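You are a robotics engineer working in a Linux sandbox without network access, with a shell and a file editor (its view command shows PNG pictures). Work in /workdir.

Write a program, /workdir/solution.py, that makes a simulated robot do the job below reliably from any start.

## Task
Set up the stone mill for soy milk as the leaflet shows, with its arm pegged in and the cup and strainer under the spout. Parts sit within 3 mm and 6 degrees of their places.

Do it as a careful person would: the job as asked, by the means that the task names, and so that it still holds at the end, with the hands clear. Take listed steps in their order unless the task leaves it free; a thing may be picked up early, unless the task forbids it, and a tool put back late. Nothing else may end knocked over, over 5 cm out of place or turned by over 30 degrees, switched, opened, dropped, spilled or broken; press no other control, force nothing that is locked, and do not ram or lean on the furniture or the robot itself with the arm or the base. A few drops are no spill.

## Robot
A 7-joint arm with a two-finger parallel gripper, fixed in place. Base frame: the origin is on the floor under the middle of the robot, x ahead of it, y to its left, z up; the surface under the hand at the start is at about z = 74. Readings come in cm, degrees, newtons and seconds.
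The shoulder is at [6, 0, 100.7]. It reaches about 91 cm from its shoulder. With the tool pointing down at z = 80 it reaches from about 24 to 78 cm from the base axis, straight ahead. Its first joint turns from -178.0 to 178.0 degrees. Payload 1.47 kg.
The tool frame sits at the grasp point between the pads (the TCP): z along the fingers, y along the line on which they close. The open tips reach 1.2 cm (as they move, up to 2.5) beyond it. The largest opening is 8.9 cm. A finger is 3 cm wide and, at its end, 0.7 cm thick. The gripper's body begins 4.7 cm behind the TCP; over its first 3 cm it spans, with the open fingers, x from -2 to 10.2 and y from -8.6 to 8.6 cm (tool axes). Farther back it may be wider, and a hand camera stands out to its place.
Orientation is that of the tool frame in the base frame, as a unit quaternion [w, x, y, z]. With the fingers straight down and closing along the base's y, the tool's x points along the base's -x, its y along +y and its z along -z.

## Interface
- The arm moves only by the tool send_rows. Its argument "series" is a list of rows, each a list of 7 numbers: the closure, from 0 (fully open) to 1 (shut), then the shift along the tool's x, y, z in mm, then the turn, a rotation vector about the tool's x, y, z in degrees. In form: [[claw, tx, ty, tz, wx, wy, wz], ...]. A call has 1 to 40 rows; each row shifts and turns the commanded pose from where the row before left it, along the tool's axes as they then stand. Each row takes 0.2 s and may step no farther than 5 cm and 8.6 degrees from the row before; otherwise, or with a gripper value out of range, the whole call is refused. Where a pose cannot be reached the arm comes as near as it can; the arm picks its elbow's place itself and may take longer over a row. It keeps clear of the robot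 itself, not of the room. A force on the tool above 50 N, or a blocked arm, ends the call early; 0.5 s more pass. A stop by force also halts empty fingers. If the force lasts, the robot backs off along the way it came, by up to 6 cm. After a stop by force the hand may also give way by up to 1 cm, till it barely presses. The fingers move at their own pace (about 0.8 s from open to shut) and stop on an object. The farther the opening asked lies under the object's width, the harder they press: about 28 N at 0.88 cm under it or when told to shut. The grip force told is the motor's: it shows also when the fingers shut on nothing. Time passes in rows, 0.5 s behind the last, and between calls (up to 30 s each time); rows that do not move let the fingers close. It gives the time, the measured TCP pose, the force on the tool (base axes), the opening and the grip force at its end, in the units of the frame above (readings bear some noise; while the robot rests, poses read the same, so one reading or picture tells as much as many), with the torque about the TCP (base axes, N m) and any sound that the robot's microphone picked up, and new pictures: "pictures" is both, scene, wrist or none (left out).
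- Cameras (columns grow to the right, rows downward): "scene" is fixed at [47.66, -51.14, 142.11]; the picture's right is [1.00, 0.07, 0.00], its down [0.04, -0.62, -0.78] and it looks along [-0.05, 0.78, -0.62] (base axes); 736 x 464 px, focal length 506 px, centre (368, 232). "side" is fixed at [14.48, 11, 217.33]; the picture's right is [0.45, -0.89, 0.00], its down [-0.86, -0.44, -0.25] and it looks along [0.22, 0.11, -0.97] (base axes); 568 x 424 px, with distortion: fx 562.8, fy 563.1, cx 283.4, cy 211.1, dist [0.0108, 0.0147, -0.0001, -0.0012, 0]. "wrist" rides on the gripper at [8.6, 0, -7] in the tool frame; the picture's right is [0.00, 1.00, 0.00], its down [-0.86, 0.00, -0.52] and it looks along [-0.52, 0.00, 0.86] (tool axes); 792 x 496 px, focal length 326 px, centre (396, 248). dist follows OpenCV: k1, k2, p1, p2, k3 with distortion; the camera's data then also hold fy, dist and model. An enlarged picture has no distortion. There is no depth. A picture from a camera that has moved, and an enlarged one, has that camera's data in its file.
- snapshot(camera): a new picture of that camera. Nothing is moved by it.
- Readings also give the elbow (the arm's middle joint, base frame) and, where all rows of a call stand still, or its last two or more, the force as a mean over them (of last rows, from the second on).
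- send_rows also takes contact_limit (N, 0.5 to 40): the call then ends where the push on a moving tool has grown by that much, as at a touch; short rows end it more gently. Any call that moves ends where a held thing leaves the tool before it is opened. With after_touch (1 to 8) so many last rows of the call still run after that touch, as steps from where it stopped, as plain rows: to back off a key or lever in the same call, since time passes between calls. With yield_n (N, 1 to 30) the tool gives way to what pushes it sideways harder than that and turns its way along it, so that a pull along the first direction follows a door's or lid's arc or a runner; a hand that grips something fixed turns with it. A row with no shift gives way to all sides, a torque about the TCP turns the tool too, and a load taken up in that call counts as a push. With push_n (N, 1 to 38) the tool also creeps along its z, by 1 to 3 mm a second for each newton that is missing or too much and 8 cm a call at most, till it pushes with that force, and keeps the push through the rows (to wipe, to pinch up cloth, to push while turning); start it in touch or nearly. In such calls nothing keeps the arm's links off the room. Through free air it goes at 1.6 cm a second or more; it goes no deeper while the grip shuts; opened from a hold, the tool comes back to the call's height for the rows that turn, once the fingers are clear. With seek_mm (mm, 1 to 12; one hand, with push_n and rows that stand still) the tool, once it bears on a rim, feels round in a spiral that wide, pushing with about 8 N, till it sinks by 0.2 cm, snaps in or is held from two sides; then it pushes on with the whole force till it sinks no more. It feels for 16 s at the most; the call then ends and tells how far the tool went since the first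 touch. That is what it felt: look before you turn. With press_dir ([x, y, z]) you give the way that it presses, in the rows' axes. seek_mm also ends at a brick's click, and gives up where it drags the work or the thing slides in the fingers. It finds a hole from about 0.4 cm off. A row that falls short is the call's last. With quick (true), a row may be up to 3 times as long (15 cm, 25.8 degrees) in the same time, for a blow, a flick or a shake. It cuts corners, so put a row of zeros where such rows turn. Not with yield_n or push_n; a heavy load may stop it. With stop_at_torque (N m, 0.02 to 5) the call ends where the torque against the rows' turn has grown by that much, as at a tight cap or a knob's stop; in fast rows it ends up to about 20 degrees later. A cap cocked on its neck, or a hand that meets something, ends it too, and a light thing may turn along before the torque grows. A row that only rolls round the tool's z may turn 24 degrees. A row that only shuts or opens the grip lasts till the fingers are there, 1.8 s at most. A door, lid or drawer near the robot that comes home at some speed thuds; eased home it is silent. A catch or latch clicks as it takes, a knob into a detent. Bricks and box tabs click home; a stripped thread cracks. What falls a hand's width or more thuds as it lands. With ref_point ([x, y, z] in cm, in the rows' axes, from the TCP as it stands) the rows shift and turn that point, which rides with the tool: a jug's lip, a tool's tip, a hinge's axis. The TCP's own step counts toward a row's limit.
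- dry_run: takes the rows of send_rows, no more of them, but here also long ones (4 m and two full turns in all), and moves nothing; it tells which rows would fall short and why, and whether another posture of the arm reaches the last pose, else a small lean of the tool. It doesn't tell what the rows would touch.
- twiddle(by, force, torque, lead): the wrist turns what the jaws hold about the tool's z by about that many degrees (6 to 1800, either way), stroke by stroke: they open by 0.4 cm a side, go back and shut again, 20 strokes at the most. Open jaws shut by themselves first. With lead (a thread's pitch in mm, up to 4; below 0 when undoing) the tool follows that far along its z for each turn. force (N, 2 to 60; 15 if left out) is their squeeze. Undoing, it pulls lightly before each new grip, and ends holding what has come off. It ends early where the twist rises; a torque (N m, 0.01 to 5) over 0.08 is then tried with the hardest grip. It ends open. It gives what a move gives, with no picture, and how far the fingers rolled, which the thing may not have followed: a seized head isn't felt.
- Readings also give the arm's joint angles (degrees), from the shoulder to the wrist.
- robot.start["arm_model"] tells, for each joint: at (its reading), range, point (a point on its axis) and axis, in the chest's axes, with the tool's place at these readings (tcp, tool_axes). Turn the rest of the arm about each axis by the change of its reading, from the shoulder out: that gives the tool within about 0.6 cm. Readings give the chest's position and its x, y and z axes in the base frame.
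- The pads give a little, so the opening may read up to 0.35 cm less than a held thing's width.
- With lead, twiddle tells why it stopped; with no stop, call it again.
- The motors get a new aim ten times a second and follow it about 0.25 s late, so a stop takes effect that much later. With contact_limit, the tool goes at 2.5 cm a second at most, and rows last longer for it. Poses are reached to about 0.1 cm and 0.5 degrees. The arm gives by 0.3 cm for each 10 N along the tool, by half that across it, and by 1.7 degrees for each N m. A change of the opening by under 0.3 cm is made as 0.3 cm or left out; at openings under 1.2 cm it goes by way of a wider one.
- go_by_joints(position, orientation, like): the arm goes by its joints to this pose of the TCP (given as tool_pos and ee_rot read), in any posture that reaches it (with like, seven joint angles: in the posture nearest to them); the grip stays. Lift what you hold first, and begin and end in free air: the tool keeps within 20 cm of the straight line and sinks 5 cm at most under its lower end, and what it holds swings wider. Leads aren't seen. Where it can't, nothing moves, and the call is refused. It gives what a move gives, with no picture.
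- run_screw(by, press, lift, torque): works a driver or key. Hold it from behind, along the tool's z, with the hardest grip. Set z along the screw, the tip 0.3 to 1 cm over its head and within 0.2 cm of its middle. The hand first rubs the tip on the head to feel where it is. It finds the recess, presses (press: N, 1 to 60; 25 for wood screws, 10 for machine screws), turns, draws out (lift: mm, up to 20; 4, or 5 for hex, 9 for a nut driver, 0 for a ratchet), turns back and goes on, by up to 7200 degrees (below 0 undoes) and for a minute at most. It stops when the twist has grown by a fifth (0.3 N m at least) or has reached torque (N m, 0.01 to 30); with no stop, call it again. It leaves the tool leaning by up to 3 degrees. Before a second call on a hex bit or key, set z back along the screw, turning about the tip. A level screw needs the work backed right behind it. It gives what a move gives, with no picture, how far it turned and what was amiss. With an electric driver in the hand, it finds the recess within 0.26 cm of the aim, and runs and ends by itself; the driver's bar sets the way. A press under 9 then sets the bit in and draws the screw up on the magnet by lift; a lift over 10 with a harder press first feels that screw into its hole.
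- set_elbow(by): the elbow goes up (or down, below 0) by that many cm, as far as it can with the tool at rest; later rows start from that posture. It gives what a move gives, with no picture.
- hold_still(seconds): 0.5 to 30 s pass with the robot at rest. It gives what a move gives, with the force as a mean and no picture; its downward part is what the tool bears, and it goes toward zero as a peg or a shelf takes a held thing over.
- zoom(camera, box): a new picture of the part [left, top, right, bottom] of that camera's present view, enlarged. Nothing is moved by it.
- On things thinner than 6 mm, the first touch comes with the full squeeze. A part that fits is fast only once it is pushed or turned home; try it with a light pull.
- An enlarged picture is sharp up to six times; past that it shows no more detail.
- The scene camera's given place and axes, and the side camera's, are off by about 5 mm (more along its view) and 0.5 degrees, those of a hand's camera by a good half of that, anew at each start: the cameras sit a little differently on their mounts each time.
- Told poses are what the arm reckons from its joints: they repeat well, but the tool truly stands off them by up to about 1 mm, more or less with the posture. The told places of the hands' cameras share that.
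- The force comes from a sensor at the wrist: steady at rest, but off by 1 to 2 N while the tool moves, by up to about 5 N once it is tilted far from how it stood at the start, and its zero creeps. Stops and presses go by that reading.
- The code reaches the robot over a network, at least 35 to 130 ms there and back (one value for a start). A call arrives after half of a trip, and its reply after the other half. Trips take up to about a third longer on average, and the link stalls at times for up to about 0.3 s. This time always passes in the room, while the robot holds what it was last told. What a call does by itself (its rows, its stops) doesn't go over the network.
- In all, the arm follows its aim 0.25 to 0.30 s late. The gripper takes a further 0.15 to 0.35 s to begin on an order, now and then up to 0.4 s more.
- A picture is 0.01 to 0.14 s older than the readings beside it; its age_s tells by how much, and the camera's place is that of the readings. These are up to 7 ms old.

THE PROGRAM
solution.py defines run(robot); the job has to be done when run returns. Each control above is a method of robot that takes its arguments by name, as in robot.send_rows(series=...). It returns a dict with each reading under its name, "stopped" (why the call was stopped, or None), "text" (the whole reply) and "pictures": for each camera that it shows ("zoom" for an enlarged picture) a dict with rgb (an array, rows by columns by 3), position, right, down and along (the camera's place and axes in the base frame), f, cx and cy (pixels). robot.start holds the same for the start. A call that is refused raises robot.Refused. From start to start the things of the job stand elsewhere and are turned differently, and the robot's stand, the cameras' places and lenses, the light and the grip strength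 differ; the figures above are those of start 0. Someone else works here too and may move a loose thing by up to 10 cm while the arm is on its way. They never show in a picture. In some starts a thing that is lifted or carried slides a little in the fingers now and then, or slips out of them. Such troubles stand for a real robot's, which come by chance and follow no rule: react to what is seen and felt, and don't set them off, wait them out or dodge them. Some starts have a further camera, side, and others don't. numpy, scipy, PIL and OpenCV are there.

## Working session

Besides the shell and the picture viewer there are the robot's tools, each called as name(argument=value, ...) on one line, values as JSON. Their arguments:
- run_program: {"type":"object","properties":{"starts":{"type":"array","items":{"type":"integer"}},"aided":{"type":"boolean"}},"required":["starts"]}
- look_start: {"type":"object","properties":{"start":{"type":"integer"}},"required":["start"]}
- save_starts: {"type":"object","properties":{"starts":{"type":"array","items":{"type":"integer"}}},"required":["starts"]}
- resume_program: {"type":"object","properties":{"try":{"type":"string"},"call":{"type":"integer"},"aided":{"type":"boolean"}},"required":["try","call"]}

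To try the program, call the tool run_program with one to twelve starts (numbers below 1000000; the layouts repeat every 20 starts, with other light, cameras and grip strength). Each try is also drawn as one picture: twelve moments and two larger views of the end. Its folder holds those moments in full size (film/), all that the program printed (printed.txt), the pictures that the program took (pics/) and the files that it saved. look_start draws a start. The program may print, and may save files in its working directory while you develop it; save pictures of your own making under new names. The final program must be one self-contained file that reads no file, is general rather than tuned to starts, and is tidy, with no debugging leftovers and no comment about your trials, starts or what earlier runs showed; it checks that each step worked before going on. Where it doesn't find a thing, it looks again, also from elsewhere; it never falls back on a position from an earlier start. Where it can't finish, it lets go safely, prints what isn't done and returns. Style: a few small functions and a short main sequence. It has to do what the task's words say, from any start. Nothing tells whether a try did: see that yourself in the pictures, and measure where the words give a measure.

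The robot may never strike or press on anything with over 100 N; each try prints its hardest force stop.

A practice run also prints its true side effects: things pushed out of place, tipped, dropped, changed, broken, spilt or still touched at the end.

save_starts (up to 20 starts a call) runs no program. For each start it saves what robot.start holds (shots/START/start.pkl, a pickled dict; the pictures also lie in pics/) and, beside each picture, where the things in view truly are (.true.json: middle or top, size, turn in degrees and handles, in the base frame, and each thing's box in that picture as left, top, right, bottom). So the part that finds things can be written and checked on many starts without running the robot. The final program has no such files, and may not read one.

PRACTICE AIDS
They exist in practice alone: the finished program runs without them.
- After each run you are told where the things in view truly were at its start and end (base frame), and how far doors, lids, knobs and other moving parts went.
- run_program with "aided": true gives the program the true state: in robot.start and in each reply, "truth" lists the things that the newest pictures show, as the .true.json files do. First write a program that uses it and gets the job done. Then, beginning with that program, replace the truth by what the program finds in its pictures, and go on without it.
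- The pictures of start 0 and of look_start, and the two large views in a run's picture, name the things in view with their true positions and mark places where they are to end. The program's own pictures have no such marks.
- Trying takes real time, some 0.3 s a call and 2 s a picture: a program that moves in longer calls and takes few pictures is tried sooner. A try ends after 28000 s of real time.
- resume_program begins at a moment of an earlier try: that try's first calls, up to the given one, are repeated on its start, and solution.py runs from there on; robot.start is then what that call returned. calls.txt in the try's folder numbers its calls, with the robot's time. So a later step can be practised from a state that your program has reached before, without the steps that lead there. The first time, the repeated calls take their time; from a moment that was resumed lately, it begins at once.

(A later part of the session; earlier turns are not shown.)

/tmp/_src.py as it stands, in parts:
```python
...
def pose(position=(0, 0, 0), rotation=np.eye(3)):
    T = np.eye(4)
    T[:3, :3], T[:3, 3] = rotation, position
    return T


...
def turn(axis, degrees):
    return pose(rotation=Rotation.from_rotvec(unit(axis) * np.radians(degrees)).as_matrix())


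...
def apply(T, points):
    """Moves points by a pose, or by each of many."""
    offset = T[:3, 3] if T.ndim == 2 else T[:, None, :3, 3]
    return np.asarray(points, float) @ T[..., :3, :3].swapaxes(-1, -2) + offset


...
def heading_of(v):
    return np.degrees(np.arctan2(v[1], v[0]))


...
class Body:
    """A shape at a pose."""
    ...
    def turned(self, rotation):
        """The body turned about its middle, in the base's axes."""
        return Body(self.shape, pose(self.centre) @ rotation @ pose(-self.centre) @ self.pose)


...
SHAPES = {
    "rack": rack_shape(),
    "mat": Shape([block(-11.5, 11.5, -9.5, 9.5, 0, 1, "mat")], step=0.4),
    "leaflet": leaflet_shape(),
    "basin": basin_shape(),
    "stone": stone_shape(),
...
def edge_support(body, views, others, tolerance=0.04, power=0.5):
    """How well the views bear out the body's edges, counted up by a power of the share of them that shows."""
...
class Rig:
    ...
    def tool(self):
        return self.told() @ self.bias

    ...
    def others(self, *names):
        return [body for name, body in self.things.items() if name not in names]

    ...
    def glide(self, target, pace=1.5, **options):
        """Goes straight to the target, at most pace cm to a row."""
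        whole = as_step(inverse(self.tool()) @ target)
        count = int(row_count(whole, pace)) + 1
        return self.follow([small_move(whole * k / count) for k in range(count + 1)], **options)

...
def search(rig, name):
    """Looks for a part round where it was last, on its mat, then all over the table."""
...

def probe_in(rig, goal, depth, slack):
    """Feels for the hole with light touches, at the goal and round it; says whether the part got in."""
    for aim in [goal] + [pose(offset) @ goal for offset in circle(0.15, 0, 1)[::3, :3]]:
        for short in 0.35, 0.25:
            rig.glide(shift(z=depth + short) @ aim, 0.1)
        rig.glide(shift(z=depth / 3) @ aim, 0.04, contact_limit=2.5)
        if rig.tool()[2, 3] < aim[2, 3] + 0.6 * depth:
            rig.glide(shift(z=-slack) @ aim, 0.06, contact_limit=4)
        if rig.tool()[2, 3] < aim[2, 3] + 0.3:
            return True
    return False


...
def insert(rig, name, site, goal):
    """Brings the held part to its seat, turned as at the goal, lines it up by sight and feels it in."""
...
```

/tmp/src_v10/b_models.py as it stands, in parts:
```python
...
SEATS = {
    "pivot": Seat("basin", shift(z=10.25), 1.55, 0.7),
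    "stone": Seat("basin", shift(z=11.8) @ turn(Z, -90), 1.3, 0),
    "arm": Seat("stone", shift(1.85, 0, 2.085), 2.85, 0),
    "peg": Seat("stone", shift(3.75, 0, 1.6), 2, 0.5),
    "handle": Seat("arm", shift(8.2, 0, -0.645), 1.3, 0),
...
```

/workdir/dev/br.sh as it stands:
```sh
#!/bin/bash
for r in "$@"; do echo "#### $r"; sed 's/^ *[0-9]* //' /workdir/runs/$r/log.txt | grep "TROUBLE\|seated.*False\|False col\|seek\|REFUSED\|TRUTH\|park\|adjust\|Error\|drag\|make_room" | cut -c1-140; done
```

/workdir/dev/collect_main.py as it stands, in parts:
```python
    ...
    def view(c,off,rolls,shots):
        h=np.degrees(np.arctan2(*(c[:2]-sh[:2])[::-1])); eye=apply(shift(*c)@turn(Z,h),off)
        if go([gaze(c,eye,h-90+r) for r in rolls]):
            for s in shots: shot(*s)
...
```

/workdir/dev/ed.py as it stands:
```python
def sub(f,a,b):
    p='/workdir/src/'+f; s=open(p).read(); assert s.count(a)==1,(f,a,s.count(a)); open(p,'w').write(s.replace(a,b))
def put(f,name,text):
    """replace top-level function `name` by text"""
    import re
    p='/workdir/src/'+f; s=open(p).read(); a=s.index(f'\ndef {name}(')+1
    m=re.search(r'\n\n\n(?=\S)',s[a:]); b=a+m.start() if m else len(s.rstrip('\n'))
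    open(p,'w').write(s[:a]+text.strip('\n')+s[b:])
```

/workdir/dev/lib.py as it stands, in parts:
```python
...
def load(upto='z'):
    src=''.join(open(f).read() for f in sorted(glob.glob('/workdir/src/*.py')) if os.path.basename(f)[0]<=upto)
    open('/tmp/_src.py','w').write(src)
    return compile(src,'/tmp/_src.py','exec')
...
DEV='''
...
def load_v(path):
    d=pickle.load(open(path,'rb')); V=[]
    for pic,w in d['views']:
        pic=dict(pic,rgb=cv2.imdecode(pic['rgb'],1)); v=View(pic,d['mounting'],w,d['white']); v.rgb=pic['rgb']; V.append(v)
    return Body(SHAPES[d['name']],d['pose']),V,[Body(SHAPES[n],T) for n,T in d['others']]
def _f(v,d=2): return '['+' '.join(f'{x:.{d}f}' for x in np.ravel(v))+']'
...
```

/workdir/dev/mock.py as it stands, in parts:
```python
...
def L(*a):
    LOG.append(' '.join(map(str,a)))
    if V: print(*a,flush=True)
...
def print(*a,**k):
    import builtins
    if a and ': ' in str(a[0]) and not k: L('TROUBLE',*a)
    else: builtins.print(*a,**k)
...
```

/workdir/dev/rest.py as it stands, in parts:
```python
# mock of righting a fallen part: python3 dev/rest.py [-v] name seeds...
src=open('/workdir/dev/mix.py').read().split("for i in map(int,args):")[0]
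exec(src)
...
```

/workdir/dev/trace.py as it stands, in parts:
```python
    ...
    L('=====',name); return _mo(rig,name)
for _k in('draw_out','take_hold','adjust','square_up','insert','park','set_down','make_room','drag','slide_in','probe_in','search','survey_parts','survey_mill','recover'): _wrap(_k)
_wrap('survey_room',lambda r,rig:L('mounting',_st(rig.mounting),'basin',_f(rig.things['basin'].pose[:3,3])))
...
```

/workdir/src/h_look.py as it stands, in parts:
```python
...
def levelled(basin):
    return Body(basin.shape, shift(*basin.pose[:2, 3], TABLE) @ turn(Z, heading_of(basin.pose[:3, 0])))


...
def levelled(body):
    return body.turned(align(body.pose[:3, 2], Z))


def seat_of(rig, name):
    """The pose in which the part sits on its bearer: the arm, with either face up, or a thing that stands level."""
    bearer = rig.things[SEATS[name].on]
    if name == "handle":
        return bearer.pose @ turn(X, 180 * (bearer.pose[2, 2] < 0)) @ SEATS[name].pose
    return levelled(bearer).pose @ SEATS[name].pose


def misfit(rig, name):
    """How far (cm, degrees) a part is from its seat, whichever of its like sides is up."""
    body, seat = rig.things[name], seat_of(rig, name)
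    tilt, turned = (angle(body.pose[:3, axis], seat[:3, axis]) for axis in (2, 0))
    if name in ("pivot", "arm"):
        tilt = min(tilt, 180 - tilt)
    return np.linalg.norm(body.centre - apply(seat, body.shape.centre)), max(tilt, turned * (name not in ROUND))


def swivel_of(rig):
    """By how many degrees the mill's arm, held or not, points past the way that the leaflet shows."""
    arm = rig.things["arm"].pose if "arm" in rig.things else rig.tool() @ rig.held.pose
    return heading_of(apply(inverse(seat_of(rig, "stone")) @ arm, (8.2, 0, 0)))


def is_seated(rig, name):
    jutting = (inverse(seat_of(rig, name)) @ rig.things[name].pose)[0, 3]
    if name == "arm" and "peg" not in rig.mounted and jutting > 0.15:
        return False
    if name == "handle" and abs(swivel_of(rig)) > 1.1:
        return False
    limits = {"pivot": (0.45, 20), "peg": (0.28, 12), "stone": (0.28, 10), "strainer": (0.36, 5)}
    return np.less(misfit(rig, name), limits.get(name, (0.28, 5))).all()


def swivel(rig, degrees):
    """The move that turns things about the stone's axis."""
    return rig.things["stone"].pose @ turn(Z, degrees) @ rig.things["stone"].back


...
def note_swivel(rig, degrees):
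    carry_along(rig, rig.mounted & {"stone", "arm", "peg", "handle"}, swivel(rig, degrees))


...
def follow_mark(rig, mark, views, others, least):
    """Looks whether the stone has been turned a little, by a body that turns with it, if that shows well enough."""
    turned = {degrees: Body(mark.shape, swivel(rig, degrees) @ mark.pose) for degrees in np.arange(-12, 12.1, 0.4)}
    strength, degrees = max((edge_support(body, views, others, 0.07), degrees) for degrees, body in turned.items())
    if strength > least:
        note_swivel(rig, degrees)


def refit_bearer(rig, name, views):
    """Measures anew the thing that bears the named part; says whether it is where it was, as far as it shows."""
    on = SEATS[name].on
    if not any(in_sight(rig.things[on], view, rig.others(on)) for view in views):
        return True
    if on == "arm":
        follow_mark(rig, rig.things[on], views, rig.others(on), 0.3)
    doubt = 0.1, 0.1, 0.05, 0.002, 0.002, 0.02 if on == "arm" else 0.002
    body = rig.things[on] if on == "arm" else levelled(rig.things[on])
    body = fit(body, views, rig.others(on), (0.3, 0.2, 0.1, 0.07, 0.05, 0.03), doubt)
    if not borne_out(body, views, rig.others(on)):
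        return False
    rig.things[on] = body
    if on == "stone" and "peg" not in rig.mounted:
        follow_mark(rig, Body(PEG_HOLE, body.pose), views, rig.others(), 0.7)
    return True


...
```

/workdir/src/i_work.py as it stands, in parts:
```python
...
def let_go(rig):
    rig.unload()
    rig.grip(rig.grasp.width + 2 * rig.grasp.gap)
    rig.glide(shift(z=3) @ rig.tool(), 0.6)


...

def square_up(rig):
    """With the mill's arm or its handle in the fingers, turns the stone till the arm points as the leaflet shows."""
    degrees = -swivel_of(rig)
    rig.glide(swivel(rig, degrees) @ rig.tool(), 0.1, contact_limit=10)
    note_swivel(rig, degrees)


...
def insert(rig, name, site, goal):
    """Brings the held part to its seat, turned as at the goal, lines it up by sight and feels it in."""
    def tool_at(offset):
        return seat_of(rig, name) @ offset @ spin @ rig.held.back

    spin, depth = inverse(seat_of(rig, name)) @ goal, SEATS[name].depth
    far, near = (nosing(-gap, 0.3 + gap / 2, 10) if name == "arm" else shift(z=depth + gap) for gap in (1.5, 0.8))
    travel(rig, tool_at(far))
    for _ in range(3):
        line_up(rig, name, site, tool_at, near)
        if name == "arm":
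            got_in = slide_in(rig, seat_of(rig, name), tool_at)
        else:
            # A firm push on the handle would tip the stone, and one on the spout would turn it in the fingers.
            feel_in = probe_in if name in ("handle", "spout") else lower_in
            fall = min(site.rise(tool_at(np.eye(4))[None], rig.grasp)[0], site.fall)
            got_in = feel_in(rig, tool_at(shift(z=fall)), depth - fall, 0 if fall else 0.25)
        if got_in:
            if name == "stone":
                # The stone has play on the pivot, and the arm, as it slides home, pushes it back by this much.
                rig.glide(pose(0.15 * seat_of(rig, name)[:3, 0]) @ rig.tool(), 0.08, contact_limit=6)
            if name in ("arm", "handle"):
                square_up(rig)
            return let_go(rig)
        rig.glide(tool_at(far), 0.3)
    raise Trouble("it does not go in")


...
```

View /workdir/runs/033_start3006/o248_arm.jpg

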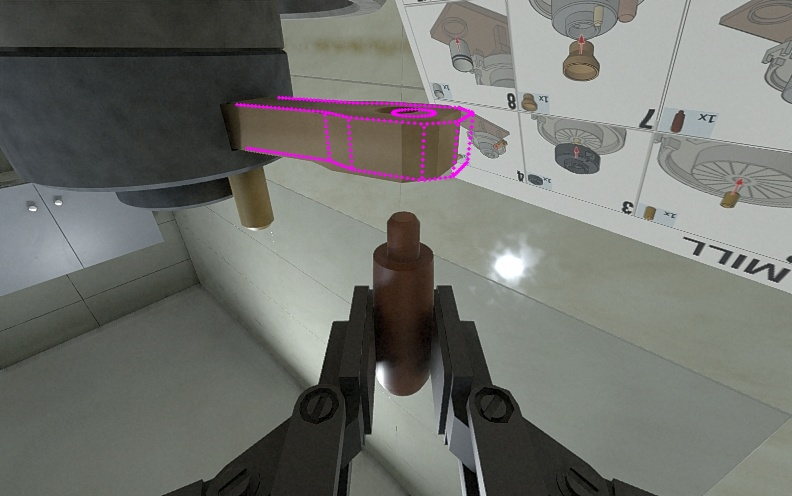

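```bash
cd /workdir; cat > /tmp/fm.py <<'E'
import sys; sys.path.insert(0,'/workdir/dev')
from lib import *
exec(load('z')); exec(DEV)
import re
for d in sorted(glob.glob('/workdir/runs/03[3]_start*')+glob.glob('/workdir/runs/02[567]_start*')):
    try: L=open(d+'/log.txt').read().split('\n')
    except FileNotFoundError: continue
    prev=None; ins=False
    for l in L:
        if 'insert ' in l: ins='insert handle' in l
        if 'probe_in' in l or 'TROUBLE' in l: ins=False
        m=re.search(r'c(\d+) +seen arm (\w+).*truth\[(.*?)\] \S+ (\S+)',l)
        if not m: continue
        if ins and prev:
            b,V,O=load_v(f'{d}/v{int(m[1]):03d}_arm.pkl'); p=Body(b.shape,pickle.load(open(f'{d}/v{int(prev):03d}_arm.pkl','rb'))['pose'])
            st=[o for o in O if o.shape is SHAPES['stone']][0]
            D=np.arange(-12,12.1,.4); S=np.array([edge_support(Body(p.shape,st.pose@turn(Z,g)@st.back@p.pose),V,O,.07) for g in D])
            hole=lambda b:apply(b.pose,(8.2,0,0))
            e=V[0].eye-hole(p); el=np.degrees(np.arcsin(e[2]/np.linalg.norm(e)))
            yt=(float(m[4])-heading_of(p.pose[:3,0])+180)%360-180
            print(d[-13:],f'elev {el:4.0f} true turn {yt:5.1f} best {D[S.argmax()]:5.1f} S {S.max():.2f} S0 {S[abs(D)<1].max():.2f} hole moved',_f(10*(hole(b)-hole(p)),1),f'edge {edge_support(b,V,O,power=0):.2f}',flush=True)
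        prev=m[1]
E
python3 /tmp/fm.py
```

```text
/025_start700 elev   59 true turn  -0.2 best   0.0 S 0.59 S0 0.59 hole moved [0.1 -0.3 0.1] edge 0.75
/025_start701 elev   72 true turn   0.7 best   0.4 S 0.61 S0 0.61 hole moved [-0.3 -0.4 0.1] edge 0.75
/025_start703 elev   58 true turn   0.3 best   0.0 S 0.65 S0 0.65 hole moved [-0.1 -0.3 0.2] edge 0.80
/025_start704 elev   60 true turn  -0.2 best   0.0 S 0.71 S0 0.71 hole moved [0.0 -0.0 0.0] edge 0.85
/025_start706 elev  -11 true turn  -0.4 best   0.0 S 0.66 S0 0.66 hole moved [0.4 -0.1 -0.1] edge 0.70
/025_start708 elev   60 true turn  -0.3 best   0.0 S 0.67 S0 0.67 hole moved [0.1 -0.2 0.0] edge 0.78
/025_start710 elev   59 true turn   0.0 best   0.0 S 0.57 S0 0.57 hole moved [0.1 -0.1 0.0] edge 0.64
/025_start712 elev   70 true turn  -0.7 best  -0.8 S 0.36 S0 0.36 hole moved [-0.2 1.3 0.0] edge 0.49
/025_start713 elev   60 true turn   0.0 best   0.0 S 0.71 S0 0.71 hole moved [-0.0 0.1 0.2] edge 0.84
/025_start716 elev   60 true turn   0.6 best   0.0 S 0.62 S0 0.62 hole moved [-0.6 -0.4 0.0] edge 0.84
/025_start717 elev   60 true turn   0.2 best  -0.4 S 0.37 S0 0.37 hole moved [1.2 0.5 0.3] edge 0.58
/025_start719 elev   58 true turn  -1.1 best   0.0 S 0.54 S0 0.54 hole moved [0.2 -0.3 0.2] edge 0.67
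/026_start112 elev   68 true turn  -0.2 best   0.0 S 0.37 S0 0.37 hole moved [0.7 0.1 0.0] edge 0.59
/026_start119 elev   59 true turn  -0.3 best   0.0 S 0.55 S0 0.55 hole moved [0.1 0.3 0.0] edge 0.67
/026_start202 elev   69 true turn   0.6 best   0.4 S 0.47 S0 0.47 hole moved [0.3 0.5 0.0] edge 0.70
/026_start314 elev   60 true turn  -0.0 best   0.4 S 0.55 S0 0.55 hole moved [0.5 0.0 0.1] edge 0.72
s/026_start47 elev   70 true turn   0.0 best   0.4 S 0.61 S0 0.61 hole moved [0.7 0.1 -0.0] edge 0.75
s/026_start50 elev   60 true turn  -0.2 best  -0.4 S 0.51 S0 0.51 hole moved [-0.5 -0.1 0.1] edge 0.68
/026_start721 elev   71 true turn   0.1 best   0.8 S 0.60 S0 0.60 hole moved [-0.9 -0.9 0.1] edge 0.76
/026_start742 elev   68 true turn  -0.2 best   0.0 S 0.49 S0 0.49 hole moved [-0.1 0.0 0.0] edge 0.70
/026_start765 elev   61 true turn  -0.4 best   0.0 S 0.55 S0 0.55 hole moved [0.2 1.0 0.2] edge 0.77
/026_start787 elev   10 true turn  -0.1 best  -0.4 S 0.46 S0 0.46 hole moved [-0.4 0.1 0.9] edge 0.55
/026_start809 elev   59 true turn  -0.3 best   0.8 S 0.62 S0 0.62 hole moved [0.8 0.5 -0.2] edge 0.78
/026_start831 elev   60 true turn   0.5 best  -0.4 S 0.63 S0 0.63 hole moved [0.2 0.3 -0.2] edge 0.75
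027_start1001 elev   71 true turn   0.1 best   0.0 S 0.60 S0 0.60 hole moved [0.2 -0.3 0.1] edge 0.74
027_start1003 elev   59 true turn  -0.0 best   0.0 S 0.66 S0 0.66 hole moved [0.1 -0.5 0.2] edge 0.81
027_start1004 elev   61 true turn  -0.0 best  -0.4 S 0.64 S0 0.64 hole moved [-0.1 0.7 -0.1] edge 0.79
027_start1006 elev  -13 true turn  -0.3 best   0.0 S 0.51 S0 0.51 hole moved [0.2 -0.5 -0.5] edge 0.72
027_start1008 elev   78 true turn   0.2 best   0.0 S 0.42 S0 0.42 hole moved [0.2 -0.6 0.1] edge 0.55
027_start1010 elev   -8 true turn  -0.2 best   4.0 S 0.33 S0 0.25 hole moved [6.3 3.6 -0.7] edge 0.35
027_start1012 elev   69 true turn   0.0 best   0.0 S 0.49 S0 0.49 hole moved [0.1 -0.2 0.0] edge 0.68
027_start1013 elev   60 true turn  -0.4 best   0.0 S 0.70 S0 0.70 hole moved [-0.0 0.3 0.1] edge 0.84
027_start1015 elev   60 true turn   0.3 best   0.0 S 0.66 S0 0.66 hole moved [-0.1 0.6 0.1] edge 0.83
027_start1016 elev   60 true turn  -0.1 best   0.4 S 0.62 S0 0.62 hole moved [0.5 -0.1 -0.0] edge 0.88
027_start1018 elev   60 true turn  -0.2 best   0.0 S 0.34 S0 0.34 hole moved [0.6 -1.0 0.1] edge 0.73
027_start1019 elev   61 true turn   0.3 best   0.0 S 0.67 S0 0.67 hole moved [0.1 0.1 0.1] edge 0.77
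033_start3001 elev   70 true turn   0.5 best   0.4 S 0.56 S0 0.56 hole moved [-0.2 -0.4 0.0] edge 0.72
033_start3003 elev   58 true turn  -0.2 best   0.0 S 0.60 S0 0.60 hole moved [0.3 0.0 0.1] edge 0.73
033_start3006 elev  -14 true turn   0.1 best  -2.8 S 0.42 S0 0.35 hole moved [4.8 3.0 -0.6] edge 0.37
033_start3008 elev   61 true turn  -0.1 best   0.4 S 0.66 S0 0.66 hole moved [-0.4 -0.0 0.1] edge 0.82
033_start3009 elev   61 true turn  -0.2 best   0.8 S 0.58 S0 0.58 hole moved [0.8 0.8 -0.1] edge 0.67
033_start3010 elev   60 true turn  -0.8 best   0.0 S 0.54 S0 0.54 hole moved [-0.1 0.2 0.2] edge 0.67
033_start3012 elev   71 true turn  -0.5 best   0.0 S 0.27 S0 0.27 hole moved [0.6 0.5 0.0] edge 0.48
033_start3013 elev   59 true turn  -0.1 best   0.4 S 0.51 S0 0.51 hole moved [0.2 0.9 0.1] edge 0.74
033_start3016 elev   59 true turn   0.2 best   0.0 S 0.66 S0 0.66 hole moved [-0.0 -0.3 0.0] edge 0.81
033_start3018 elev   59 true turn   0.0 best  -0.4 S 0.44 S0 0.44 hole moved [0.2 0.8 0.0] edge 0.73
```

```bash
cd /workdir; cat > /tmp/e13.py <<'E'
import sys; sys.path.insert(0,'/workdir/dev')
from ed import *
sub('h_look.py','''    if on == "arm":
        follow_mark(rig, rig.things[on], views, rig.others(on), 0.3)
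''','''    if on == "arm":
        # Views from the side don't tell how far the arm has been turned.
        if max(view.eye[2] for view in views) < rig.things[on].centre[2] + 5:
            return True
        follow_mark(rig, rig.things[on], views, rig.others(on), 0.3)
''')
sub('h_look.py','''def misfit(rig, name):''','''def place_of(rig, name):
    """The pose that the leaflet shows for the part, without the play of the parts under it."""
    return levelled(rig.things[name]).pose if name == "basin" else place_of(rig, SEATS[name].on) @ SEATS[name].pose


def way_to_place(rig, name, centre):
    """The level shift that takes the part's middle from here to its place."""
    return (apply(place_of(rig, name), SHAPES[name].centre) - centre) * (1, 1, 0)


def misfit(rig, name):''')
sub('h_look.py','''    if name == "handle" and abs(swivel_of(rig)) > 1.1:
''','''    if name == "handle" and np.linalg.norm(way_to_place(rig, name, rig.things[name].centre)) > 0.2 + 0.15 * rig.luck:
''')
put('i_work.py','square_up','''def true_up(rig):
    """Moves the seated part that is still held to its place, within its play and by turning the stone."""
    name, degrees = rig.held_name, 0
    if name in ("arm", "handle"):
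        degrees = -swivel_of(rig)
    if name == "arm":
        rig.glide(swivel(rig, degrees) @ rig.tool(), 0.1, contact_limit=10)
    elif name in ("stone", "handle", "hopper", "strainer"):
        # The stone is left a little to one side, since the arm pushes it back as it slides home.
        aside = 0.15 * (name == "stone") * place_of(rig, name)[:3, 0]
        way = way_to_place(rig, name, apply(rig.tool(), rig.held.centre))
        rig.glide(pose(way + aside) @ rig.tool(), 0.08, contact_limit=6)
    note_swivel(rig, degrees)
''')
sub('i_work.py','''            if name == "stone":
                # The stone has play on the pivot, and the arm, as it slides home, pushes it back by this much.
                rig.glide(pose(0.15 * seat_of(rig, name)[:3, 0]) @ rig.tool(), 0.08, contact_limit=6)
            if name in ("arm", "handle"):
                square_up(rig)
''','''            true_up(rig)
''')
sub('i_work.py','''    square_up(rig)
    let_go(rig)''','''    true_up(rig)
    let_go(rig)''')
E
python3 /tmp/e13.py; sed -i "s/'square_up'/'true_up'/" dev/trace.py; grep -n "square_up\|swivel_of\|swivel(" src/*.py; grep -n "def true_up" -B3 -A18 src/i_work.py; grep -n '"stone":' -A6 src/b_models.py | head -30; python3 - <<'E'
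import sys; sys.path.insert(0,'/workdir/dev')
from lib import *
exec(load('z'))
for n in SEATS: print(n, SHAPES[n].centre.round(3))
E
```

```text
src/h_look.py:173:def swivel_of(rig):
src/h_look.py:189:def swivel(rig, degrees):
src/h_look.py:199:def note_swivel(rig, degrees):
src/h_look.py:200:    carry_along(rig, rig.mounted & {"stone", "arm", "peg", "handle"}, swivel(rig, degrees))
src/h_look.py:208:        note_swivel(rig, heading_of((x, y)))
src/h_look.py:213:    turned = {degrees: Body(mark.shape, swivel(rig, degrees) @ mark.pose) for degrees in np.arange(-12, 12.1, 0.4)}
src/h_look.py:216:        note_swivel(rig, degrees)
src/i_work.py:155:        degrees = -swivel_of(rig)
src/i_work.py:157:        rig.glide(swivel(rig, degrees) @ rig.tool(), 0.1, contact_limit=10)
src/i_work.py:163:    note_swivel(rig, degrees)
148-    return False
149-
150-
151:def true_up(rig):
152-    """Moves the seated part that is still held to its place, within its play and by turning the stone."""
153-    name, degrees = rig.held_name, 0
154-    if name in ("arm", "handle"):
155-        degrees = -swivel_of(rig)
156-    if name == "arm":
157-        rig.glide(swivel(rig, degrees) @ rig.tool(), 0.1, contact_limit=10)
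158-    elif name in ("stone", "handle", "hopper", "strainer"):
159-        # The stone is left a little to one side, since the arm pushes it back as it slides home.
160-        aside = 0.15 * (name == "stone") * place_of(rig, name)[:3, 0]
161-        way = way_to_place(rig, name, apply(rig.tool(), rig.held.centre))
162-        rig.glide(pose(way + aside) @ rig.tool(), 0.08, contact_limit=6)
163-    note_swivel(rig, degrees)
164-
165-
166-def line_up(rig, name, site, tool_at, near):
167-    """Measures the held part and its seat, and brings the part to the near pose before the seat."""
168-    measure_held(rig)
169-    if not refit_bearer(rig, name, [rig.picture(site.poses[0][:3, 3], 9 if SEATS[name].on == "basin" else 6)]):
115:    "stone": stone_shape(),
116-    "arm": arm_shape(),
117-    "spout": spout_shape(),
118-    "pivot": turned_shape([(0, 0), (0.45, 0), (0.6, 0.15), (0.6, 2.65), (0.45, 2.8), (0, 2.8)], "brass", 0.1),
119-    "peg": turned_shape([(0, 0), (0.16, 0), (0.3, 0.3), (0.3, 2), (0.62, 2), (0.62, 4.3), (0.45, 4.5), (0, 4.5)],
120-                        "bamboo", 0.1),
121-    "handle": turned_shape([(0, 0), (0.33, 0), (0.49, 0.18), (0.49, 1.3), (0.92, 1.3), (1.1, 4.2), (1.1, 6.6),
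--
138:    "stone": Seat("basin", shift(z=11.8) @ turn(Z, -90), 1.3, 0),
139-    "arm": Seat("stone", shift(1.85, 0, 2.085), 2.85, 0),
140-    "peg": Seat("stone", shift(3.75, 0, 1.6), 2, 0.5),
141-    "handle": Seat("arm", shift(8.2, 0, -0.645), 1.3, 0),
142-    "hopper": Seat("stone", shift(z=3.55), 1.55, 0),
143-    "cup": Seat("basin", shift(13.8, 0, 1.6), 0.7, 0),
144-    "strainer": Seat("cup", shift(z=2.98), 2.2, 0),
--
148:COVERS = {"pivot": "stone", "stone": "arm", "cup": "strainer"}
149-PINS = "pivot", "peg", "handle"
150-ROUND = *PINS, "hopper", "cup", "strainer"
151-SPINS = np.array([turn(Z, degrees) for degrees in range(0, 360, 15)])
152-SYMMETRIES = dict.fromkeys(SEATS, SPINS) | {
153-    "pivot": np.vstack([SPINS, SPINS @ shift(z=2.8) @ turn(X, 180)]),
154:    "arm": np.array([np.eye(4), turn(X, 180)]), "stone": SPINS[:1], "spout": SPINS[:1]}
pivot [0.  0.  1.4]
stone [1.000e-03 0.000e+00 2.595e+00]
arm [4.8 0.  0. ]
peg [-1.00e-03 -0.00e+00  2.25e+00]
handle [0.   0.   3.55]
hopper [-1.000e-03 -0.000e+00  2.465e+00]
cup [-1.0e-03 -0.0e+00  2.6e+00]
strainer [-1.0e-03 -0.0e+00  1.7e+00]
spout [0.34  0.    1.225]
```

```bash
cd /workdir; cat > /tmp/e14.py <<'E'
import sys; sys.path.insert(0,'/workdir/dev')
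from ed import *
put('i_work.py','true_up','''def true_up(rig):
    """Moves the seated part that is still held to its place, within its play and by turning the stone."""
    name = rig.held_name
    if name == "arm":
        degrees = -swivel_of(rig)
        rig.glide(swivel(rig, degrees) @ rig.tool(), 0.1, contact_limit=10)
        note_swivel(rig, degrees)
    elif name in ("stone", "handle", "hopper", "strainer"):
        # The stone is left a little to one side, since the arm pushes it back as it slides home.
        aside = 0.15 * (name == "stone") * place_of(rig, name)[:3, 0]
        way = way_to_place(rig, name, apply(rig.tool(), rig.held.centre))
        rig.glide(pose(way + aside) @ rig.tool(), 0.08, contact_limit=8)
        if name == "handle":
            note_swivel(rig, -swivel_of(rig))
''')
E
python3 /tmp/e14.py; cat >> dev/trace.py <<'E'
_tu=true_up
def true_up(rig):
    L('way',_f(10*way_to_place(rig,rig.held_name,apply(rig.tool(),rig.held.centre)),1)); _tu(rig)
_is2=is_seated
def is_seated(rig,name):
    r=_is2(rig,name)
    if misfit(rig,name)[0]<1: L('stray',name,_f(10*way_to_place(rig,name,rig.things[name].centre),1))
    return r
E
python3 dev/build.py trace; timeout 200 python3 dev/mock.py 6 4; cp -r src /tmp/src_v11
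```

```text
2073 lines
6 | 48s 249 calls
4 | 45s 248 calls | peg ['4.37'] []
```

run_program(starts=[4000,4002,4004,4005,4006,4007,4010,4011,4014,4015,4017,4019])

```text
start 4000: the program ran to its end; ended at 958 s after 521 calls; force stops 0; side effects: none; picture: runs/035_start4000/film.png
truly, at the start (base frame, cm): stone mill basin middle [48.8, 34.7, 79.9], turned 77.0 degrees; brass pivot middle [15.5, 47.3, 76.4], turned 47.0 degrees; top millstone middle [23.1, 52.4, 77.5], turned -125.0 degrees; mill arm middle [15.3, 56.1, 76.5], turned -125.0 degrees; locking peg middle [26.6, 45.4, 76.2], turned 72.0 degrees; mill handle middle [19.9, 44.6, 78.6], turned -15.0 degrees; bean hopper middle [63.5, 16.9, 77.4], turned 120.0 degrees; soy milk cup middle [69.0, 3.3, 77.6], turned 62.0 degrees; pulp strainer middle [65.4, -6.7, 76.2], turned -173.0 degrees; bamboo spout middle [55.3, 13.3, 76.2], turned 80.0 degrees; green draining board middle [60.9, 7.0, 74.5], turned -47.0 degrees
truly, at the end (base frame, cm): stone mill basin middle [48.8, 34.7, 79.9], turned 77.0 degrees; brass pivot middle [47.7, 30.5, 85.6], turned 8.0 degrees; top millstone middle [47.7, 30.6, 88.3], turned -13.0 degrees; mill arm middle [54.1, 29.1, 87.7], turned -14.0 degrees; locking peg middle [51.3, 29.8, 89.5], turned 30.0 degrees; mill handle middle [57.4, 28.2, 90.6], turned -58.0 degrees; bean hopper middle [47.7, 30.4, 91.7], turned 136.0 degrees; soy milk cup middle [50.9, 43.9, 78.2], turned 34.0 degrees; pulp strainer middle [50.9, 43.9, 80.3], turned -33.0 degrees; bamboo spout middle [49.9, 39.7, 84.3], turned 77.0 degrees; green draining board middle [60.9, 7.0, 74.5], turned -47.0 degrees
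Trouble with the arm: it has slipped out.
The mill is set up.

start 4002: the program ran to its end; ended at 961 s after 542 calls; force stops 0; side effects: none; picture: runs/035_start4002/film.png
truly, at the start (base frame, cm): stone mill basin middle [44.7, 32.1, 79.9], turned 63.0 degrees; brass pivot middle [28.1, 63.5, 74.6], turned 50.0 degrees; top millstone middle [30.3, 49.9, 77.5], turned -141.0 degrees; mill arm middle [17.7, 47.2, 75.7], turned -103.0 degrees; locking peg middle [19.1, 63.0, 76.2], turned -8.0 degrees; mill handle middle [31.8, 61.8, 75.4], turned 130.0 degrees; bean hopper middle [59.2, 18.0, 77.4], turned 84.0 degrees; soy milk cup middle [75.1, 10.4, 77.6], turned -83.0 degrees; pulp strainer middle [61.6, 1.5, 76.7], turned 59.0 degrees; bamboo spout middle [55.7, 9.4, 76.2], turned -6.0 degrees
truly, at the end (base frame, cm): stone mill basin middle [44.7, 32.1, 79.9], turned 63.0 degrees; brass pivot middle [42.7, 28.2, 85.6], turned 3.0 degrees; top millstone middle [42.7, 28.2, 88.3], turned -28.0 degrees; mill arm middle [48.6, 25.2, 87.7], turned -26.0 degrees; locking peg middle [46.0, 26.5, 89.5], turned -140.0 degrees; mill handle middle [51.6, 23.6, 90.6], turned 94.0 degrees; bean hopper middle [42.7, 28.2, 91.7], turned 132.0 degrees; soy milk cup middle [49.1, 40.4, 78.2], turned -50.0 degrees; pulp strainer middle [49.0, 40.4, 80.3], turned 107.0 degrees; bamboo spout middle [47.0, 36.5, 84.3], turned 62.0 degrees; green draining board middle [66.3, 8.8, 74.5], turned -41.0 degrees
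The mill is set up.

start 4004: the program ran to its end; ended at 1143 s after 607 calls; force stops 0; side effects: none; picture: runs/035_start4004/film.png
truly, at the start (base frame, cm): stone mill basin middle [54.6, 4.5, 79.9], turned -101.0 degrees; brass pivot middle [40.8, 47.7, 76.4], turned -24.0 degrees; top millstone middle [53.1, 30.7, 77.5], turned -96.0 degrees; mill arm middle [39.6, 38.9, 76.3], turned -107.0 degrees; locking peg middle [35.1, 31.0, 75.6], turned -169.0 degrees; mill handle middle [43.5, 27.6, 78.6], turned 119.0 degrees; bean hopper middle [50.5, -19.7, 77.4], turned -49.0 degrees; soy milk cup middle [52.7, -32.0, 77.6], turned -40.0 degrees; pulp strainer middle [38.5, -34.3, 76.7], turned -159.0 degrees; bamboo spout middle [35.3, -19.0, 76.2], turned 52.0 degrees
truly, at the end (base frame, cm): stone mill basin middle [54.6, 4.5, 79.9], turned -101.0 degrees; brass pivot middle [55.4, 8.8, 85.6], turned -53.0 degrees; top millstone middle [55.4, 8.7, 88.3], turned 171.0 degrees; mill arm middle [48.9, 9.8, 87.7], turned 170.0 degrees; locking peg middle [51.7, 9.3, 89.5], turned 75.0 degrees; mill handle middle [45.5, 10.5, 90.6], turned 95.0 degrees; bean hopper middle [55.5, 8.6, 91.7], turned -12.0 degrees; soy milk cup middle [52.8, -4.8, 78.2], turned -86.0 degrees; pulp strainer middle [52.8, -4.7, 80.3], turned 106.0 degrees; bamboo spout middle [53.6, -0.4, 84.3], turned -101.0 degrees; green draining board middle [42.0, 36.9, 75.2], turned -77.0 degrees; stone mill leaflet middle [82.6, 9.3, 87.3], turned -90.0 degrees
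Trouble with the spout: the grip is not as wide as it should be.
Trouble with the spout: the grip is not as wide as it should be.
Trouble with the spout: the grip is not as wide as it should be.
The mill is set up.

start 4005: the program ran to its end; ended at 1153 s after 615 calls; force stops 0; side effects: none; picture: runs/035_start4005/film.png
truly, at the start (base frame, cm): stone mill basin middle [52.2, -7.3, 79.9], turned 3.0 degrees; brass pivot middle [44.4, 18.0, 76.4], turned -50.0 degrees; top millstone middle [54.3, 13.5, 77.3], turned -24.0 degrees; mill arm middle [46.6, 29.2, 76.1], turned -134.0 degrees; locking peg middle [35.2, 30.9, 74.6], turned -25.0 degrees; mill handle middle [43.1, 13.4, 78.6], turned 139.0 degrees; bean hopper middle [55.3, -35.5, 76.3], turned -103.0 degrees; soy milk cup middle [51.4, -49.7, 77.6], turned 103.0 degrees; pulp strainer middle [33.5, -44.4, 76.3], turned 113.0 degrees; bamboo spout middle [37.2, -31.8, 76.2], turned 127.0 degrees; green draining board middle [44.6, 21.6, 75.2], turned -101.0 degrees; stone mill leaflet middle [81.0, -4.4, 87.3], turned -98.0 degrees
truly, at the end (base frame, cm): stone mill basin middle [52.2, -7.3, 79.9], turned 3.0 degrees; brass pivot middle [47.9, -7.5, 85.6], turned -44.0 degrees; top millstone middle [47.8, -7.5, 88.3], turned -87.0 degrees; mill arm middle [48.2, -14.2, 87.7], turned -87.0 degrees; locking peg middle [48.0, -11.2, 89.5], turned -117.0 degrees; mill handle middle [48.3, -17.6, 90.6], turned 97.0 degrees; bean hopper middle [47.8, -7.6, 91.7], turned -149.0 degrees; soy milk cup middle [61.6, -6.7, 78.2], turned -179.0 degrees; pulp strainer middle [61.6, -6.8, 80.3], turned 168.0 degrees; bamboo spout middle [57.3, -7.0, 84.3], turned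 3.0 degrees; green draining board middle [43.9, -40.5, 74.5], turned -80.0 degrees
Trouble with the spout: it has slipped out.
The mill is set up.

start 4006: the program ran to its end; ended at 912 s after 521 calls; force stops 0; side effects: none; picture: runs/035_start4006/film.png
truly, at the start (base frame, cm): stone mill basin middle [42.8, 38.9, 79.9], turned -148.0 degrees; brass pivot middle [10.4, 56.4, 76.4], turned 20.0 degrees; top millstone middle [19.8, 57.4, 77.5], turned -132.0 degrees; mill arm middle [8.6, 64.5, 75.7], turned -155.0 degrees; locking peg middle [23.5, 51.2, 76.2], turned -158.0 degrees; mill handle middle [-2.7, 64.5, 75.1], turned -139.0 degrees; bean hopper middle [54.8, 23.7, 77.4], turned 109.0 degrees; soy milk cup middle [61.8, 11.3, 77.6], turned -112.0 degrees; pulp strainer middle [52.4, 4.4, 76.7], turned -20.0 degrees; bamboo spout middle [44.4, 13.0, 76.2], turned 77.0 degrees; green draining board middle [54.4, 15.0, 74.5], turned -41.0 degrees
truly, at the end (base frame, cm): stone mill basin middle [42.8, 38.9, 79.9], turned -148.0 degrees; brass pivot middle [46.5, 41.2, 85.6], turned -27.0 degrees; top millstone middle [46.5, 41.2, 88.3], turned 123.0 degrees; mill arm middle [42.9, 46.8, 87.7], turned 124.0 degrees; locking peg middle [44.5, 44.3, 89.5], turned 174.0 degrees; mill handle middle [40.9, 49.7, 90.6], turned 108.0 degrees; bean hopper middle [46.4, 41.2, 91.7], turned 127.0 degrees; soy milk cup middle [34.8, 33.8, 78.2], turned -34.0 degrees; pulp strainer middle [34.8, 33.8, 80.3], turned -168.0 degrees; bamboo spout middle [38.5, 36.1, 84.3], turned -148.0 degrees; green draining board middle [54.4, 15.0, 74.5], turned -41.0 degrees
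Not seen in place: handle.

start 4007: the program ran to its end; ended at 158 s after 72 calls; force stops 0; side effects: none; picture: runs/035_start4007/film.png
truly, at the start (base frame, cm): stone mill basin middle [43.3, 43.1, 79.9], turned 35.0 degrees; brass pivot middle [12.2, 67.3, 76.4], turned 34.0 degrees; top millstone middle [34.8, 61.7, 77.3], turned -169.0 degrees; mill arm middle [16.0, 60.0, 75.7], turned 44.0 degrees; locking peg middle [27.9, 67.3, 76.2], turned 47.0 degrees; mill handle middle [10.2, 71.0, 77.6], turned 66.0 degrees; bean hopper middle [57.6, 32.4, 77.4], turned -173.0 degrees; soy milk cup middle [74.8, 19.2, 77.2], turned 138.0 degrees; pulp strainer middle [63.7, 10.1, 76.7], turned 94.0 degrees; bamboo spout middle [55.2, 15.3, 76.2], turned 154.0 degrees; green draining board middle [60.9, 22.8, 74.5], turned -38.0 degrees
truly, at the end (base frame, cm): stone mill basin middle [43.3, 43.1, 79.9], turned 35.0 degrees; brass pivot middle [12.2, 67.3, 76.4], turned 34.0 degrees; top millstone middle [34.8, 61.7, 77.3], turned -169.0 degrees; mill arm middle [16.0, 60.0, 75.7], turned 44.0 degrees; locking peg middle [27.9, 67.3, 76.2], turned 47.0 degrees; mill handle middle [10.2, 71.0, 77.6], turned 66.0 degrees; bean hopper middle [57.6, 32.4, 77.4], turned -173.0 degrees; soy milk cup middle [74.8, 19.2, 77.2], turned 138.0 degrees; pulp strainer middle [63.7, 10.1, 76.7], turned 94.0 degrees; bamboo spout middle [55.2, 15.3, 76.2], turned 154.0 degrees
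Stopped: Trouble('the mill is not found').
Not seen in place: pivot, stone, arm, peg, handle, hopper, cup, strainer, spout.

start 4010: the program ran to its end; ended at 1248 s after 659 calls; force stops 0; side effects: none; picture: runs/035_start4010/film.png
truly, at the start (base frame, cm): stone mill basin middle [49.6, 48.3, 79.9], turned 28.0 degrees; brass pivot middle [13.2, 57.0, 76.4], turned -84.0 degrees; top millstone middle [30.8, 63.9, 77.5], turned -134.0 degrees; mill arm middle [15.7, 60.9, 76.2], turned -31.0 degrees; locking peg middle [20.1, 74.9, 75.6], turned -30.0 degrees; mill handle middle [29.2, 74.1, 75.1], turned -36.0 degrees; bean hopper middle [56.1, 28.6, 76.4], turned -27.0 degrees; soy milk cup middle [68.6, 20.4, 77.6], turned 124.0 degrees; pulp strainer middle [67.5, 10.2, 76.7], turned -37.0 degrees; bamboo spout middle [59.7, 13.1, 76.2], turned 21.0 degrees; green draining board middle [66.0, 17.3, 74.5], turned -37.0 degrees
truly, at the end (base frame, cm): stone mill basin middle [49.6, 48.3, 79.9], turned 28.0 degrees; brass pivot middle [45.7, 46.3, 85.6], turned -121.0 degrees; top millstone middle [45.7, 46.4, 88.3], turned -62.0 degrees; mill arm middle [48.8, 40.5, 87.7], turned -61.0 degrees; locking peg middle [47.5, 43.1, 89.5], turned -122.0 degrees; mill handle middle [50.5, 37.4, 90.6], turned 102.0 degrees; bean hopper middle [45.8, 46.3, 91.7], turned -156.0 degrees; soy milk cup middle [58.0, 52.8, 78.2], turned 92.0 degrees; pulp strainer middle [57.9, 52.7, 80.3], turned 170.0 degrees; bamboo spout middle [54.0, 50.7, 84.3], turned 28.0 degrees; green draining board middle [20.8, 62.3, 75.2], turned -39.0 degrees
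Trouble with the strainer: it has slipped out.
Trouble with the strainer: it has slipped out.
The mill is set up.

start 4011: the program ran to its end; ended at 850 s after 483 calls; force stops 0; side effects: none; picture: runs/035_start4011/film.png
truly, at the start (base frame, cm): stone mill basin middle [40.9, 35.2, 79.9], turned -115.0 degrees; brass pivot middle [12.1, 57.1, 76.4], turned 58.0 degrees; top millstone middle [28.8, 50.8, 77.5], turned 146.0 degrees; mill arm middle [20.7, 60.3, 76.1], turned 5.0 degrees; locking peg middle [5.6, 54.6, 75.6], turned 123.0 degrees; mill handle middle [19.6, 40.2, 78.6], turned -129.0 degrees; bean hopper middle [57.0, 19.4, 77.4], turned -106.0 degrees; soy milk cup middle [64.5, 5.3, 77.6], turned -47.0 degrees; pulp strainer middle [58.6, -1.0, 76.7], turned 83.0 degrees; bamboo spout middle [51.2, 12.5, 76.2], turned -48.0 degrees; green draining board middle [58.8, 11.2, 74.5], turned -48.0 degrees
truly, at the end (base frame, cm): stone mill basin middle [40.9, 35.2, 79.9], turned -115.0 degrees; brass pivot middle [42.8, 39.1, 85.6], turned 34.0 degrees; top millstone middle [42.9, 39.1, 88.3], turned 155.0 degrees; mill arm middle [36.9, 42.0, 87.7], turned 154.0 degrees; locking peg middle [39.5, 40.6, 89.5], turned 80.0 degrees; mill handle middle [33.6, 43.5, 90.6], turned -139.0 degrees; bean hopper middle [42.8, 39.1, 91.7], turned -86.0 degrees; soy milk cup middle [36.9, 26.6, 78.2], turned -26.0 degrees; pulp strainer middle [37.0, 26.6, 80.3], turned 42.0 degrees; bamboo spout middle [38.8, 30.7, 84.3], turned -115.0 degrees; green draining board middle [58.8, 11.2, 74.5], turned -48.0 degrees
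The mill is set up.

start 4014: the program ran to its end; ended at 2691 s after 1300 calls; force stops 0; side effects: none; picture: runs/035_start4014/film.png
truly, at the start (base frame, cm): stone mill basin middle [49.5, 3.4, 79.9], turned 20.0 degrees; brass pivot middle [32.2, 40.4, 76.4], turned 126.0 degrees; top millstone middle [48.9, 26.4, 77.5], turned 13.0 degrees; mill arm middle [31.8, 33.9, 75.7], turned 33.0 degrees; locking peg middle [37.8, 46.1, 75.6], turned -131.0 degrees; mill handle middle [27.1, 26.5, 75.1], turned 84.0 degrees; bean hopper middle [45.2, -18.3, 77.4], turned -173.0 degrees; soy milk cup middle [45.9, -28.3, 77.6], turned -111.0 degrees; pulp strainer middle [32.1, -35.4, 76.7], turned -116.0 degrees; bamboo spout middle [34.5, -17.8, 76.2], turned 28.0 degrees; green draining board middle [41.0, 36.0, 75.2], turned -94.0 degrees
truly, at the end (base frame, cm): stone mill basin middle [49.5, 3.4, 79.9], turned 20.0 degrees; brass pivot middle [45.4, 2.0, 85.6], turned 140.0 degrees; top millstone middle [45.4, 2.0, 88.3], turned -68.0 degrees; mill arm middle [47.8, -4.2, 87.7], turned -69.0 degrees; locking peg middle [47.1, 18.1, 74.6], turned 172.0 degrees; mill handle middle [27.1, 26.5, 75.1], turned 84.0 degrees; bean hopper middle [45.2, -18.3, 77.4], turned -173.0 degrees; soy milk cup middle [45.9, -28.3, 77.6], turned -111.0 degrees; pulp strainer middle [32.1, -35.4, 76.7], turned -116.0 degrees; bamboo spout middle [34.5, -17.8, 76.2], turned 28.0 degrees; green draining board middle [40.9, 36.0, 75.2], turned -94.0 degrees
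Trouble with the pivot: it does not go in.
Trouble with the pivot: it does not go in.
Trouble with the pivot: it does not go in.
Trouble with the pivot: it does not go in.
Trouble with the pivot: it does not go in.
Trouble with the pivot: it does not go in.
Trouble with the pivot: it does not go in.
Trouble with the pivot: it does not go in.
Trouble with the peg: the fingers can't get at it.
Trouble with the peg: the fingers can't get at it.
Trouble with the peg: the fingers can't get at it.
Trouble with the peg: its seat has moved.
Trouble with the peg: it has moved.
Stopped: RuntimeError('dev cap on calls').
Not seen in place: peg, handle, hopper, cup, strainer, spout.

start 4015: the program ran to its end; ended at 2583 s after 1300 calls; force stops 0; side effects: mill spout is still touched; picture: runs/035_start4015/film.png
truly, at the start (base frame, cm): stone mill basin middle [51.1, 6.9, 79.9], turned 15.0 degrees; brass pivot middle [33.2, 34.2, 74.6], turned 94.0 degrees; top millstone middle [49.3, 33.0, 77.5], turned 153.0 degrees; mill arm middle [52.5, 48.0, 74.7], turned 125.0 degrees; locking peg middle [35.6, 46.7, 75.6], turned 75.0 degrees; mill handle middle [37.9, 29.4, 78.6], turned -158.0 degrees; bean hopper middle [49.5, -13.5, 77.4], turned -114.0 degrees; soy milk cup middle [48.9, -24.7, 77.6], turned 167.0 degrees; pulp strainer middle [38.7, -31.8, 76.7], turned -114.0 degrees; bamboo spout middle [36.6, -13.6, 76.2], turned 142.0 degrees; green draining board middle [44.2, -23.3, 74.5], turned -93.0 degrees
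truly, at the end (base frame, cm): stone mill basin middle [51.1, 6.9, 79.9], turned 15.0 degrees; brass pivot middle [46.9, 5.7, 85.6], turned 90.0 degrees; top millstone middle [46.9, 5.7, 88.3], turned -75.0 degrees; mill arm middle [48.7, -0.7, 87.7], turned -74.0 degrees; locking peg middle [48.0, 2.1, 89.5], turned 63.0 degrees; mill handle middle [49.7, -4.0, 90.6], turned 118.0 degrees; bean hopper middle [46.9, 5.7, 91.7], turned -96.0 degrees; soy milk cup middle [60.1, 9.4, 78.2], turned -113.0 degrees; pulp strainer middle [60.2, 9.5, 80.3], turned -102.0 degrees; bamboo spout middle [55.8, 8.5, 87.0], turned 17.0 degrees; stone mill leaflet middle [82.4, -2.7, 87.3], turned -82.0 degrees; green draining board middle [43.6, 37.7, 75.2], turned -68.0 degrees; green draining board middle [44.2, -23.3, 74.5], turned -93.0 degrees
Trouble with the pivot: its seat has moved.
Trouble with the pivot: its seat has moved.
Trouble with the pivot: its seat has moved.
Trouble with the stone: it has slipped out.
Trouble with the peg: it has slipped out.
Trouble with the peg: it has slipped out.
Trouble with the peg: it has slipped out.
Trouble with the peg: its seat has moved.
Trouble with the peg: its seat has moved.
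Stopped: RuntimeError('dev cap on calls').
^^^^^^^^
  File "solution.py", line 1109, in send
    return all(self.note(self.robot.send_rows(series=rows[k:k + 40], **options)) for k in range(0, len(rows), 40))
  File "solution.py", line 1109, in <genexpr>
    return all(self.note(self.robot.send_rows(series=rows[k:k + 40], **options)) for k in range(0, len(rows), 40))
                         ~~~~~~~~~~~~~~~~~~~~^^^^^^^^^^^^^^^^^^^^^^^^^^^^^^^^^^
  File "solution.py", line 1962, in call
    if _n[0]>_cap[0]: raise RuntimeError('dev cap on calls')
                      ^^^^^^^^^^^^^^^^^^^^^^^^^^^^^^^^^^^^^^
RuntimeError: dev cap on calls

start 4017: the program ran to its end; ended at 2842 s after 1300 calls; force stops 0; side effects: mill peg on the floor; picture: runs/035_start4017/film.png
truly, at the start (base frame, cm): stone mill basin middle [52.8, 39.6, 79.9], turned -104.0 degrees; brass pivot middle [19.9, 59.5, 76.4], turned -133.0 degrees; top millstone middle [29.6, 60.9, 77.5], turned -135.0 degrees; mill arm middle [21.2, 66.8, 76.2], turned 45.0 degrees; locking peg middle [14.9, 60.7, 75.6], turned 0.0 degrees; mill handle middle [24.5, 49.6, 78.6], turned 125.0 degrees; bean hopper middle [72.1, 19.8, 77.4], turned -16.0 degrees; soy milk cup middle [82.1, 17.5, 77.2], turned -146.0 degrees; pulp strainer middle [65.5, 7.4, 76.7], turned 32.0 degrees; bamboo spout middle [60.6, 17.4, 76.2], turned -47.0 degrees; green draining board middle [68.2, 16.3, 74.5], turned -47.0 degrees
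truly, at the end (base frame, cm): stone mill basin middle [52.7, 39.6, 79.9], turned -104.0 degrees; brass pivot middle [53.8, 43.8, 85.6], turned -164.0 degrees; top millstone middle [53.9, 43.9, 88.3], turned 165.0 degrees; mill arm middle [47.5, 45.6, 87.7], turned 165.0 degrees; locking peg middle [22.1, 73.3, 0.6], turned -64.0 degrees; mill handle middle [24.8, 48.4, 78.6], turned 126.0 degrees; bean hopper middle [72.1, 19.8, 77.4], turned -16.0 degrees; soy milk cup middle [82.1, 17.5, 77.2], turned -146.0 degrees; pulp strainer middle [65.5, 7.4, 76.7], turned 32.0 degrees; bamboo spout middle [60.6, 17.4, 76.2], turned -47.0 degrees; green draining board middle [23.7, 60.7, 75.2], turned -44.0 degrees
Trouble with the pivot: it has moved.
Trouble with the arm: the fingers met something.
Trouble with the peg: it has moved.
Trouble with the peg: it is not found.
Trouble with the peg: it is not found.
Trouble with the peg: it has moved.
Trouble with the peg: it has moved.
Trouble with the peg: it is not found.
Stopped: RuntimeError('dev cap on calls').
Not seen in place: peg, handle, hopper, cup, strainer, spout.

start 4019: the program ran to its end; ended at 2692 s after 1300 calls; force stops 0; side effects: none; picture: runs/035_start4019/film.png
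truly, at the start (base frame, cm): stone mill basin middle [44.8, 39.8, 79.9], turned -165.0 degrees; brass pivot middle [14.7, 66.4, 76.4], turned 95.0 degrees; top millstone middle [21.2, 50.9, 77.5], turned -139.0 degrees; mill arm middle [11.7, 46.2, 75.7], turned 174.0 degrees; locking peg middle [20.5, 63.8, 74.6], turned -141.0 degrees; mill handle middle [27.6, 46.5, 77.6], turned -160.0 degrees; bean hopper middle [59.5, 16.5, 77.4], turned -59.0 degrees; soy milk cup middle [61.1, -1.7, 77.6], turned 89.0 degrees; pulp strainer middle [53.8, 4.0, 76.7], turned 43.0 degrees; bamboo spout middle [50.1, 16.0, 76.2], turned -103.0 degrees; green draining board middle [58.5, 8.8, 74.5], turned -59.0 degrees
truly, at the end (base frame, cm): stone mill basin middle [44.8, 39.8, 79.9], turned -165.0 degrees; brass pivot middle [49.0, 40.9, 85.6], turned 48.0 degrees; top millstone middle [49.0, 40.8, 88.3], turned 106.0 degrees; mill arm middle [47.3, 47.2, 87.7], turned 105.0 degrees; locking peg middle [48.0, 44.5, 89.5], turned -92.0 degrees; mill handle middle [46.4, 50.5, 90.6], turned -164.0 degrees; bean hopper middle [49.0, 40.9, 91.7], turned -29.0 degrees; soy milk cup middle [35.7, 37.4, 78.2], turned -78.0 degrees; pulp strainer middle [35.7, 37.3, 80.3], turned 164.0 degrees; bamboo spout middle [52.9, 10.0, 76.2], turned -168.0 degrees; green draining board middle [58.5, 8.8, 74.5], turned -59.0 degrees
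Trouble with the arm: the fingers can't get at it.
Trouble with the stone: the fingers can't get at it.
Trouble with the stone: no free way.
Trouble with the stone: no free way.
Trouble with the stone: no free way.
Trouble with the stone: no free way.
Trouble with the stone: the fingers can't get at it.
Trouble with the stone: it is not found.
Trouble with the pivot: it is not found.
Trouble with the pivot: it is not found.
Stopped: RuntimeError('dev cap on calls').
Not seen in place: pivot, stone, arm, peg, handle, hopper, spout.
```

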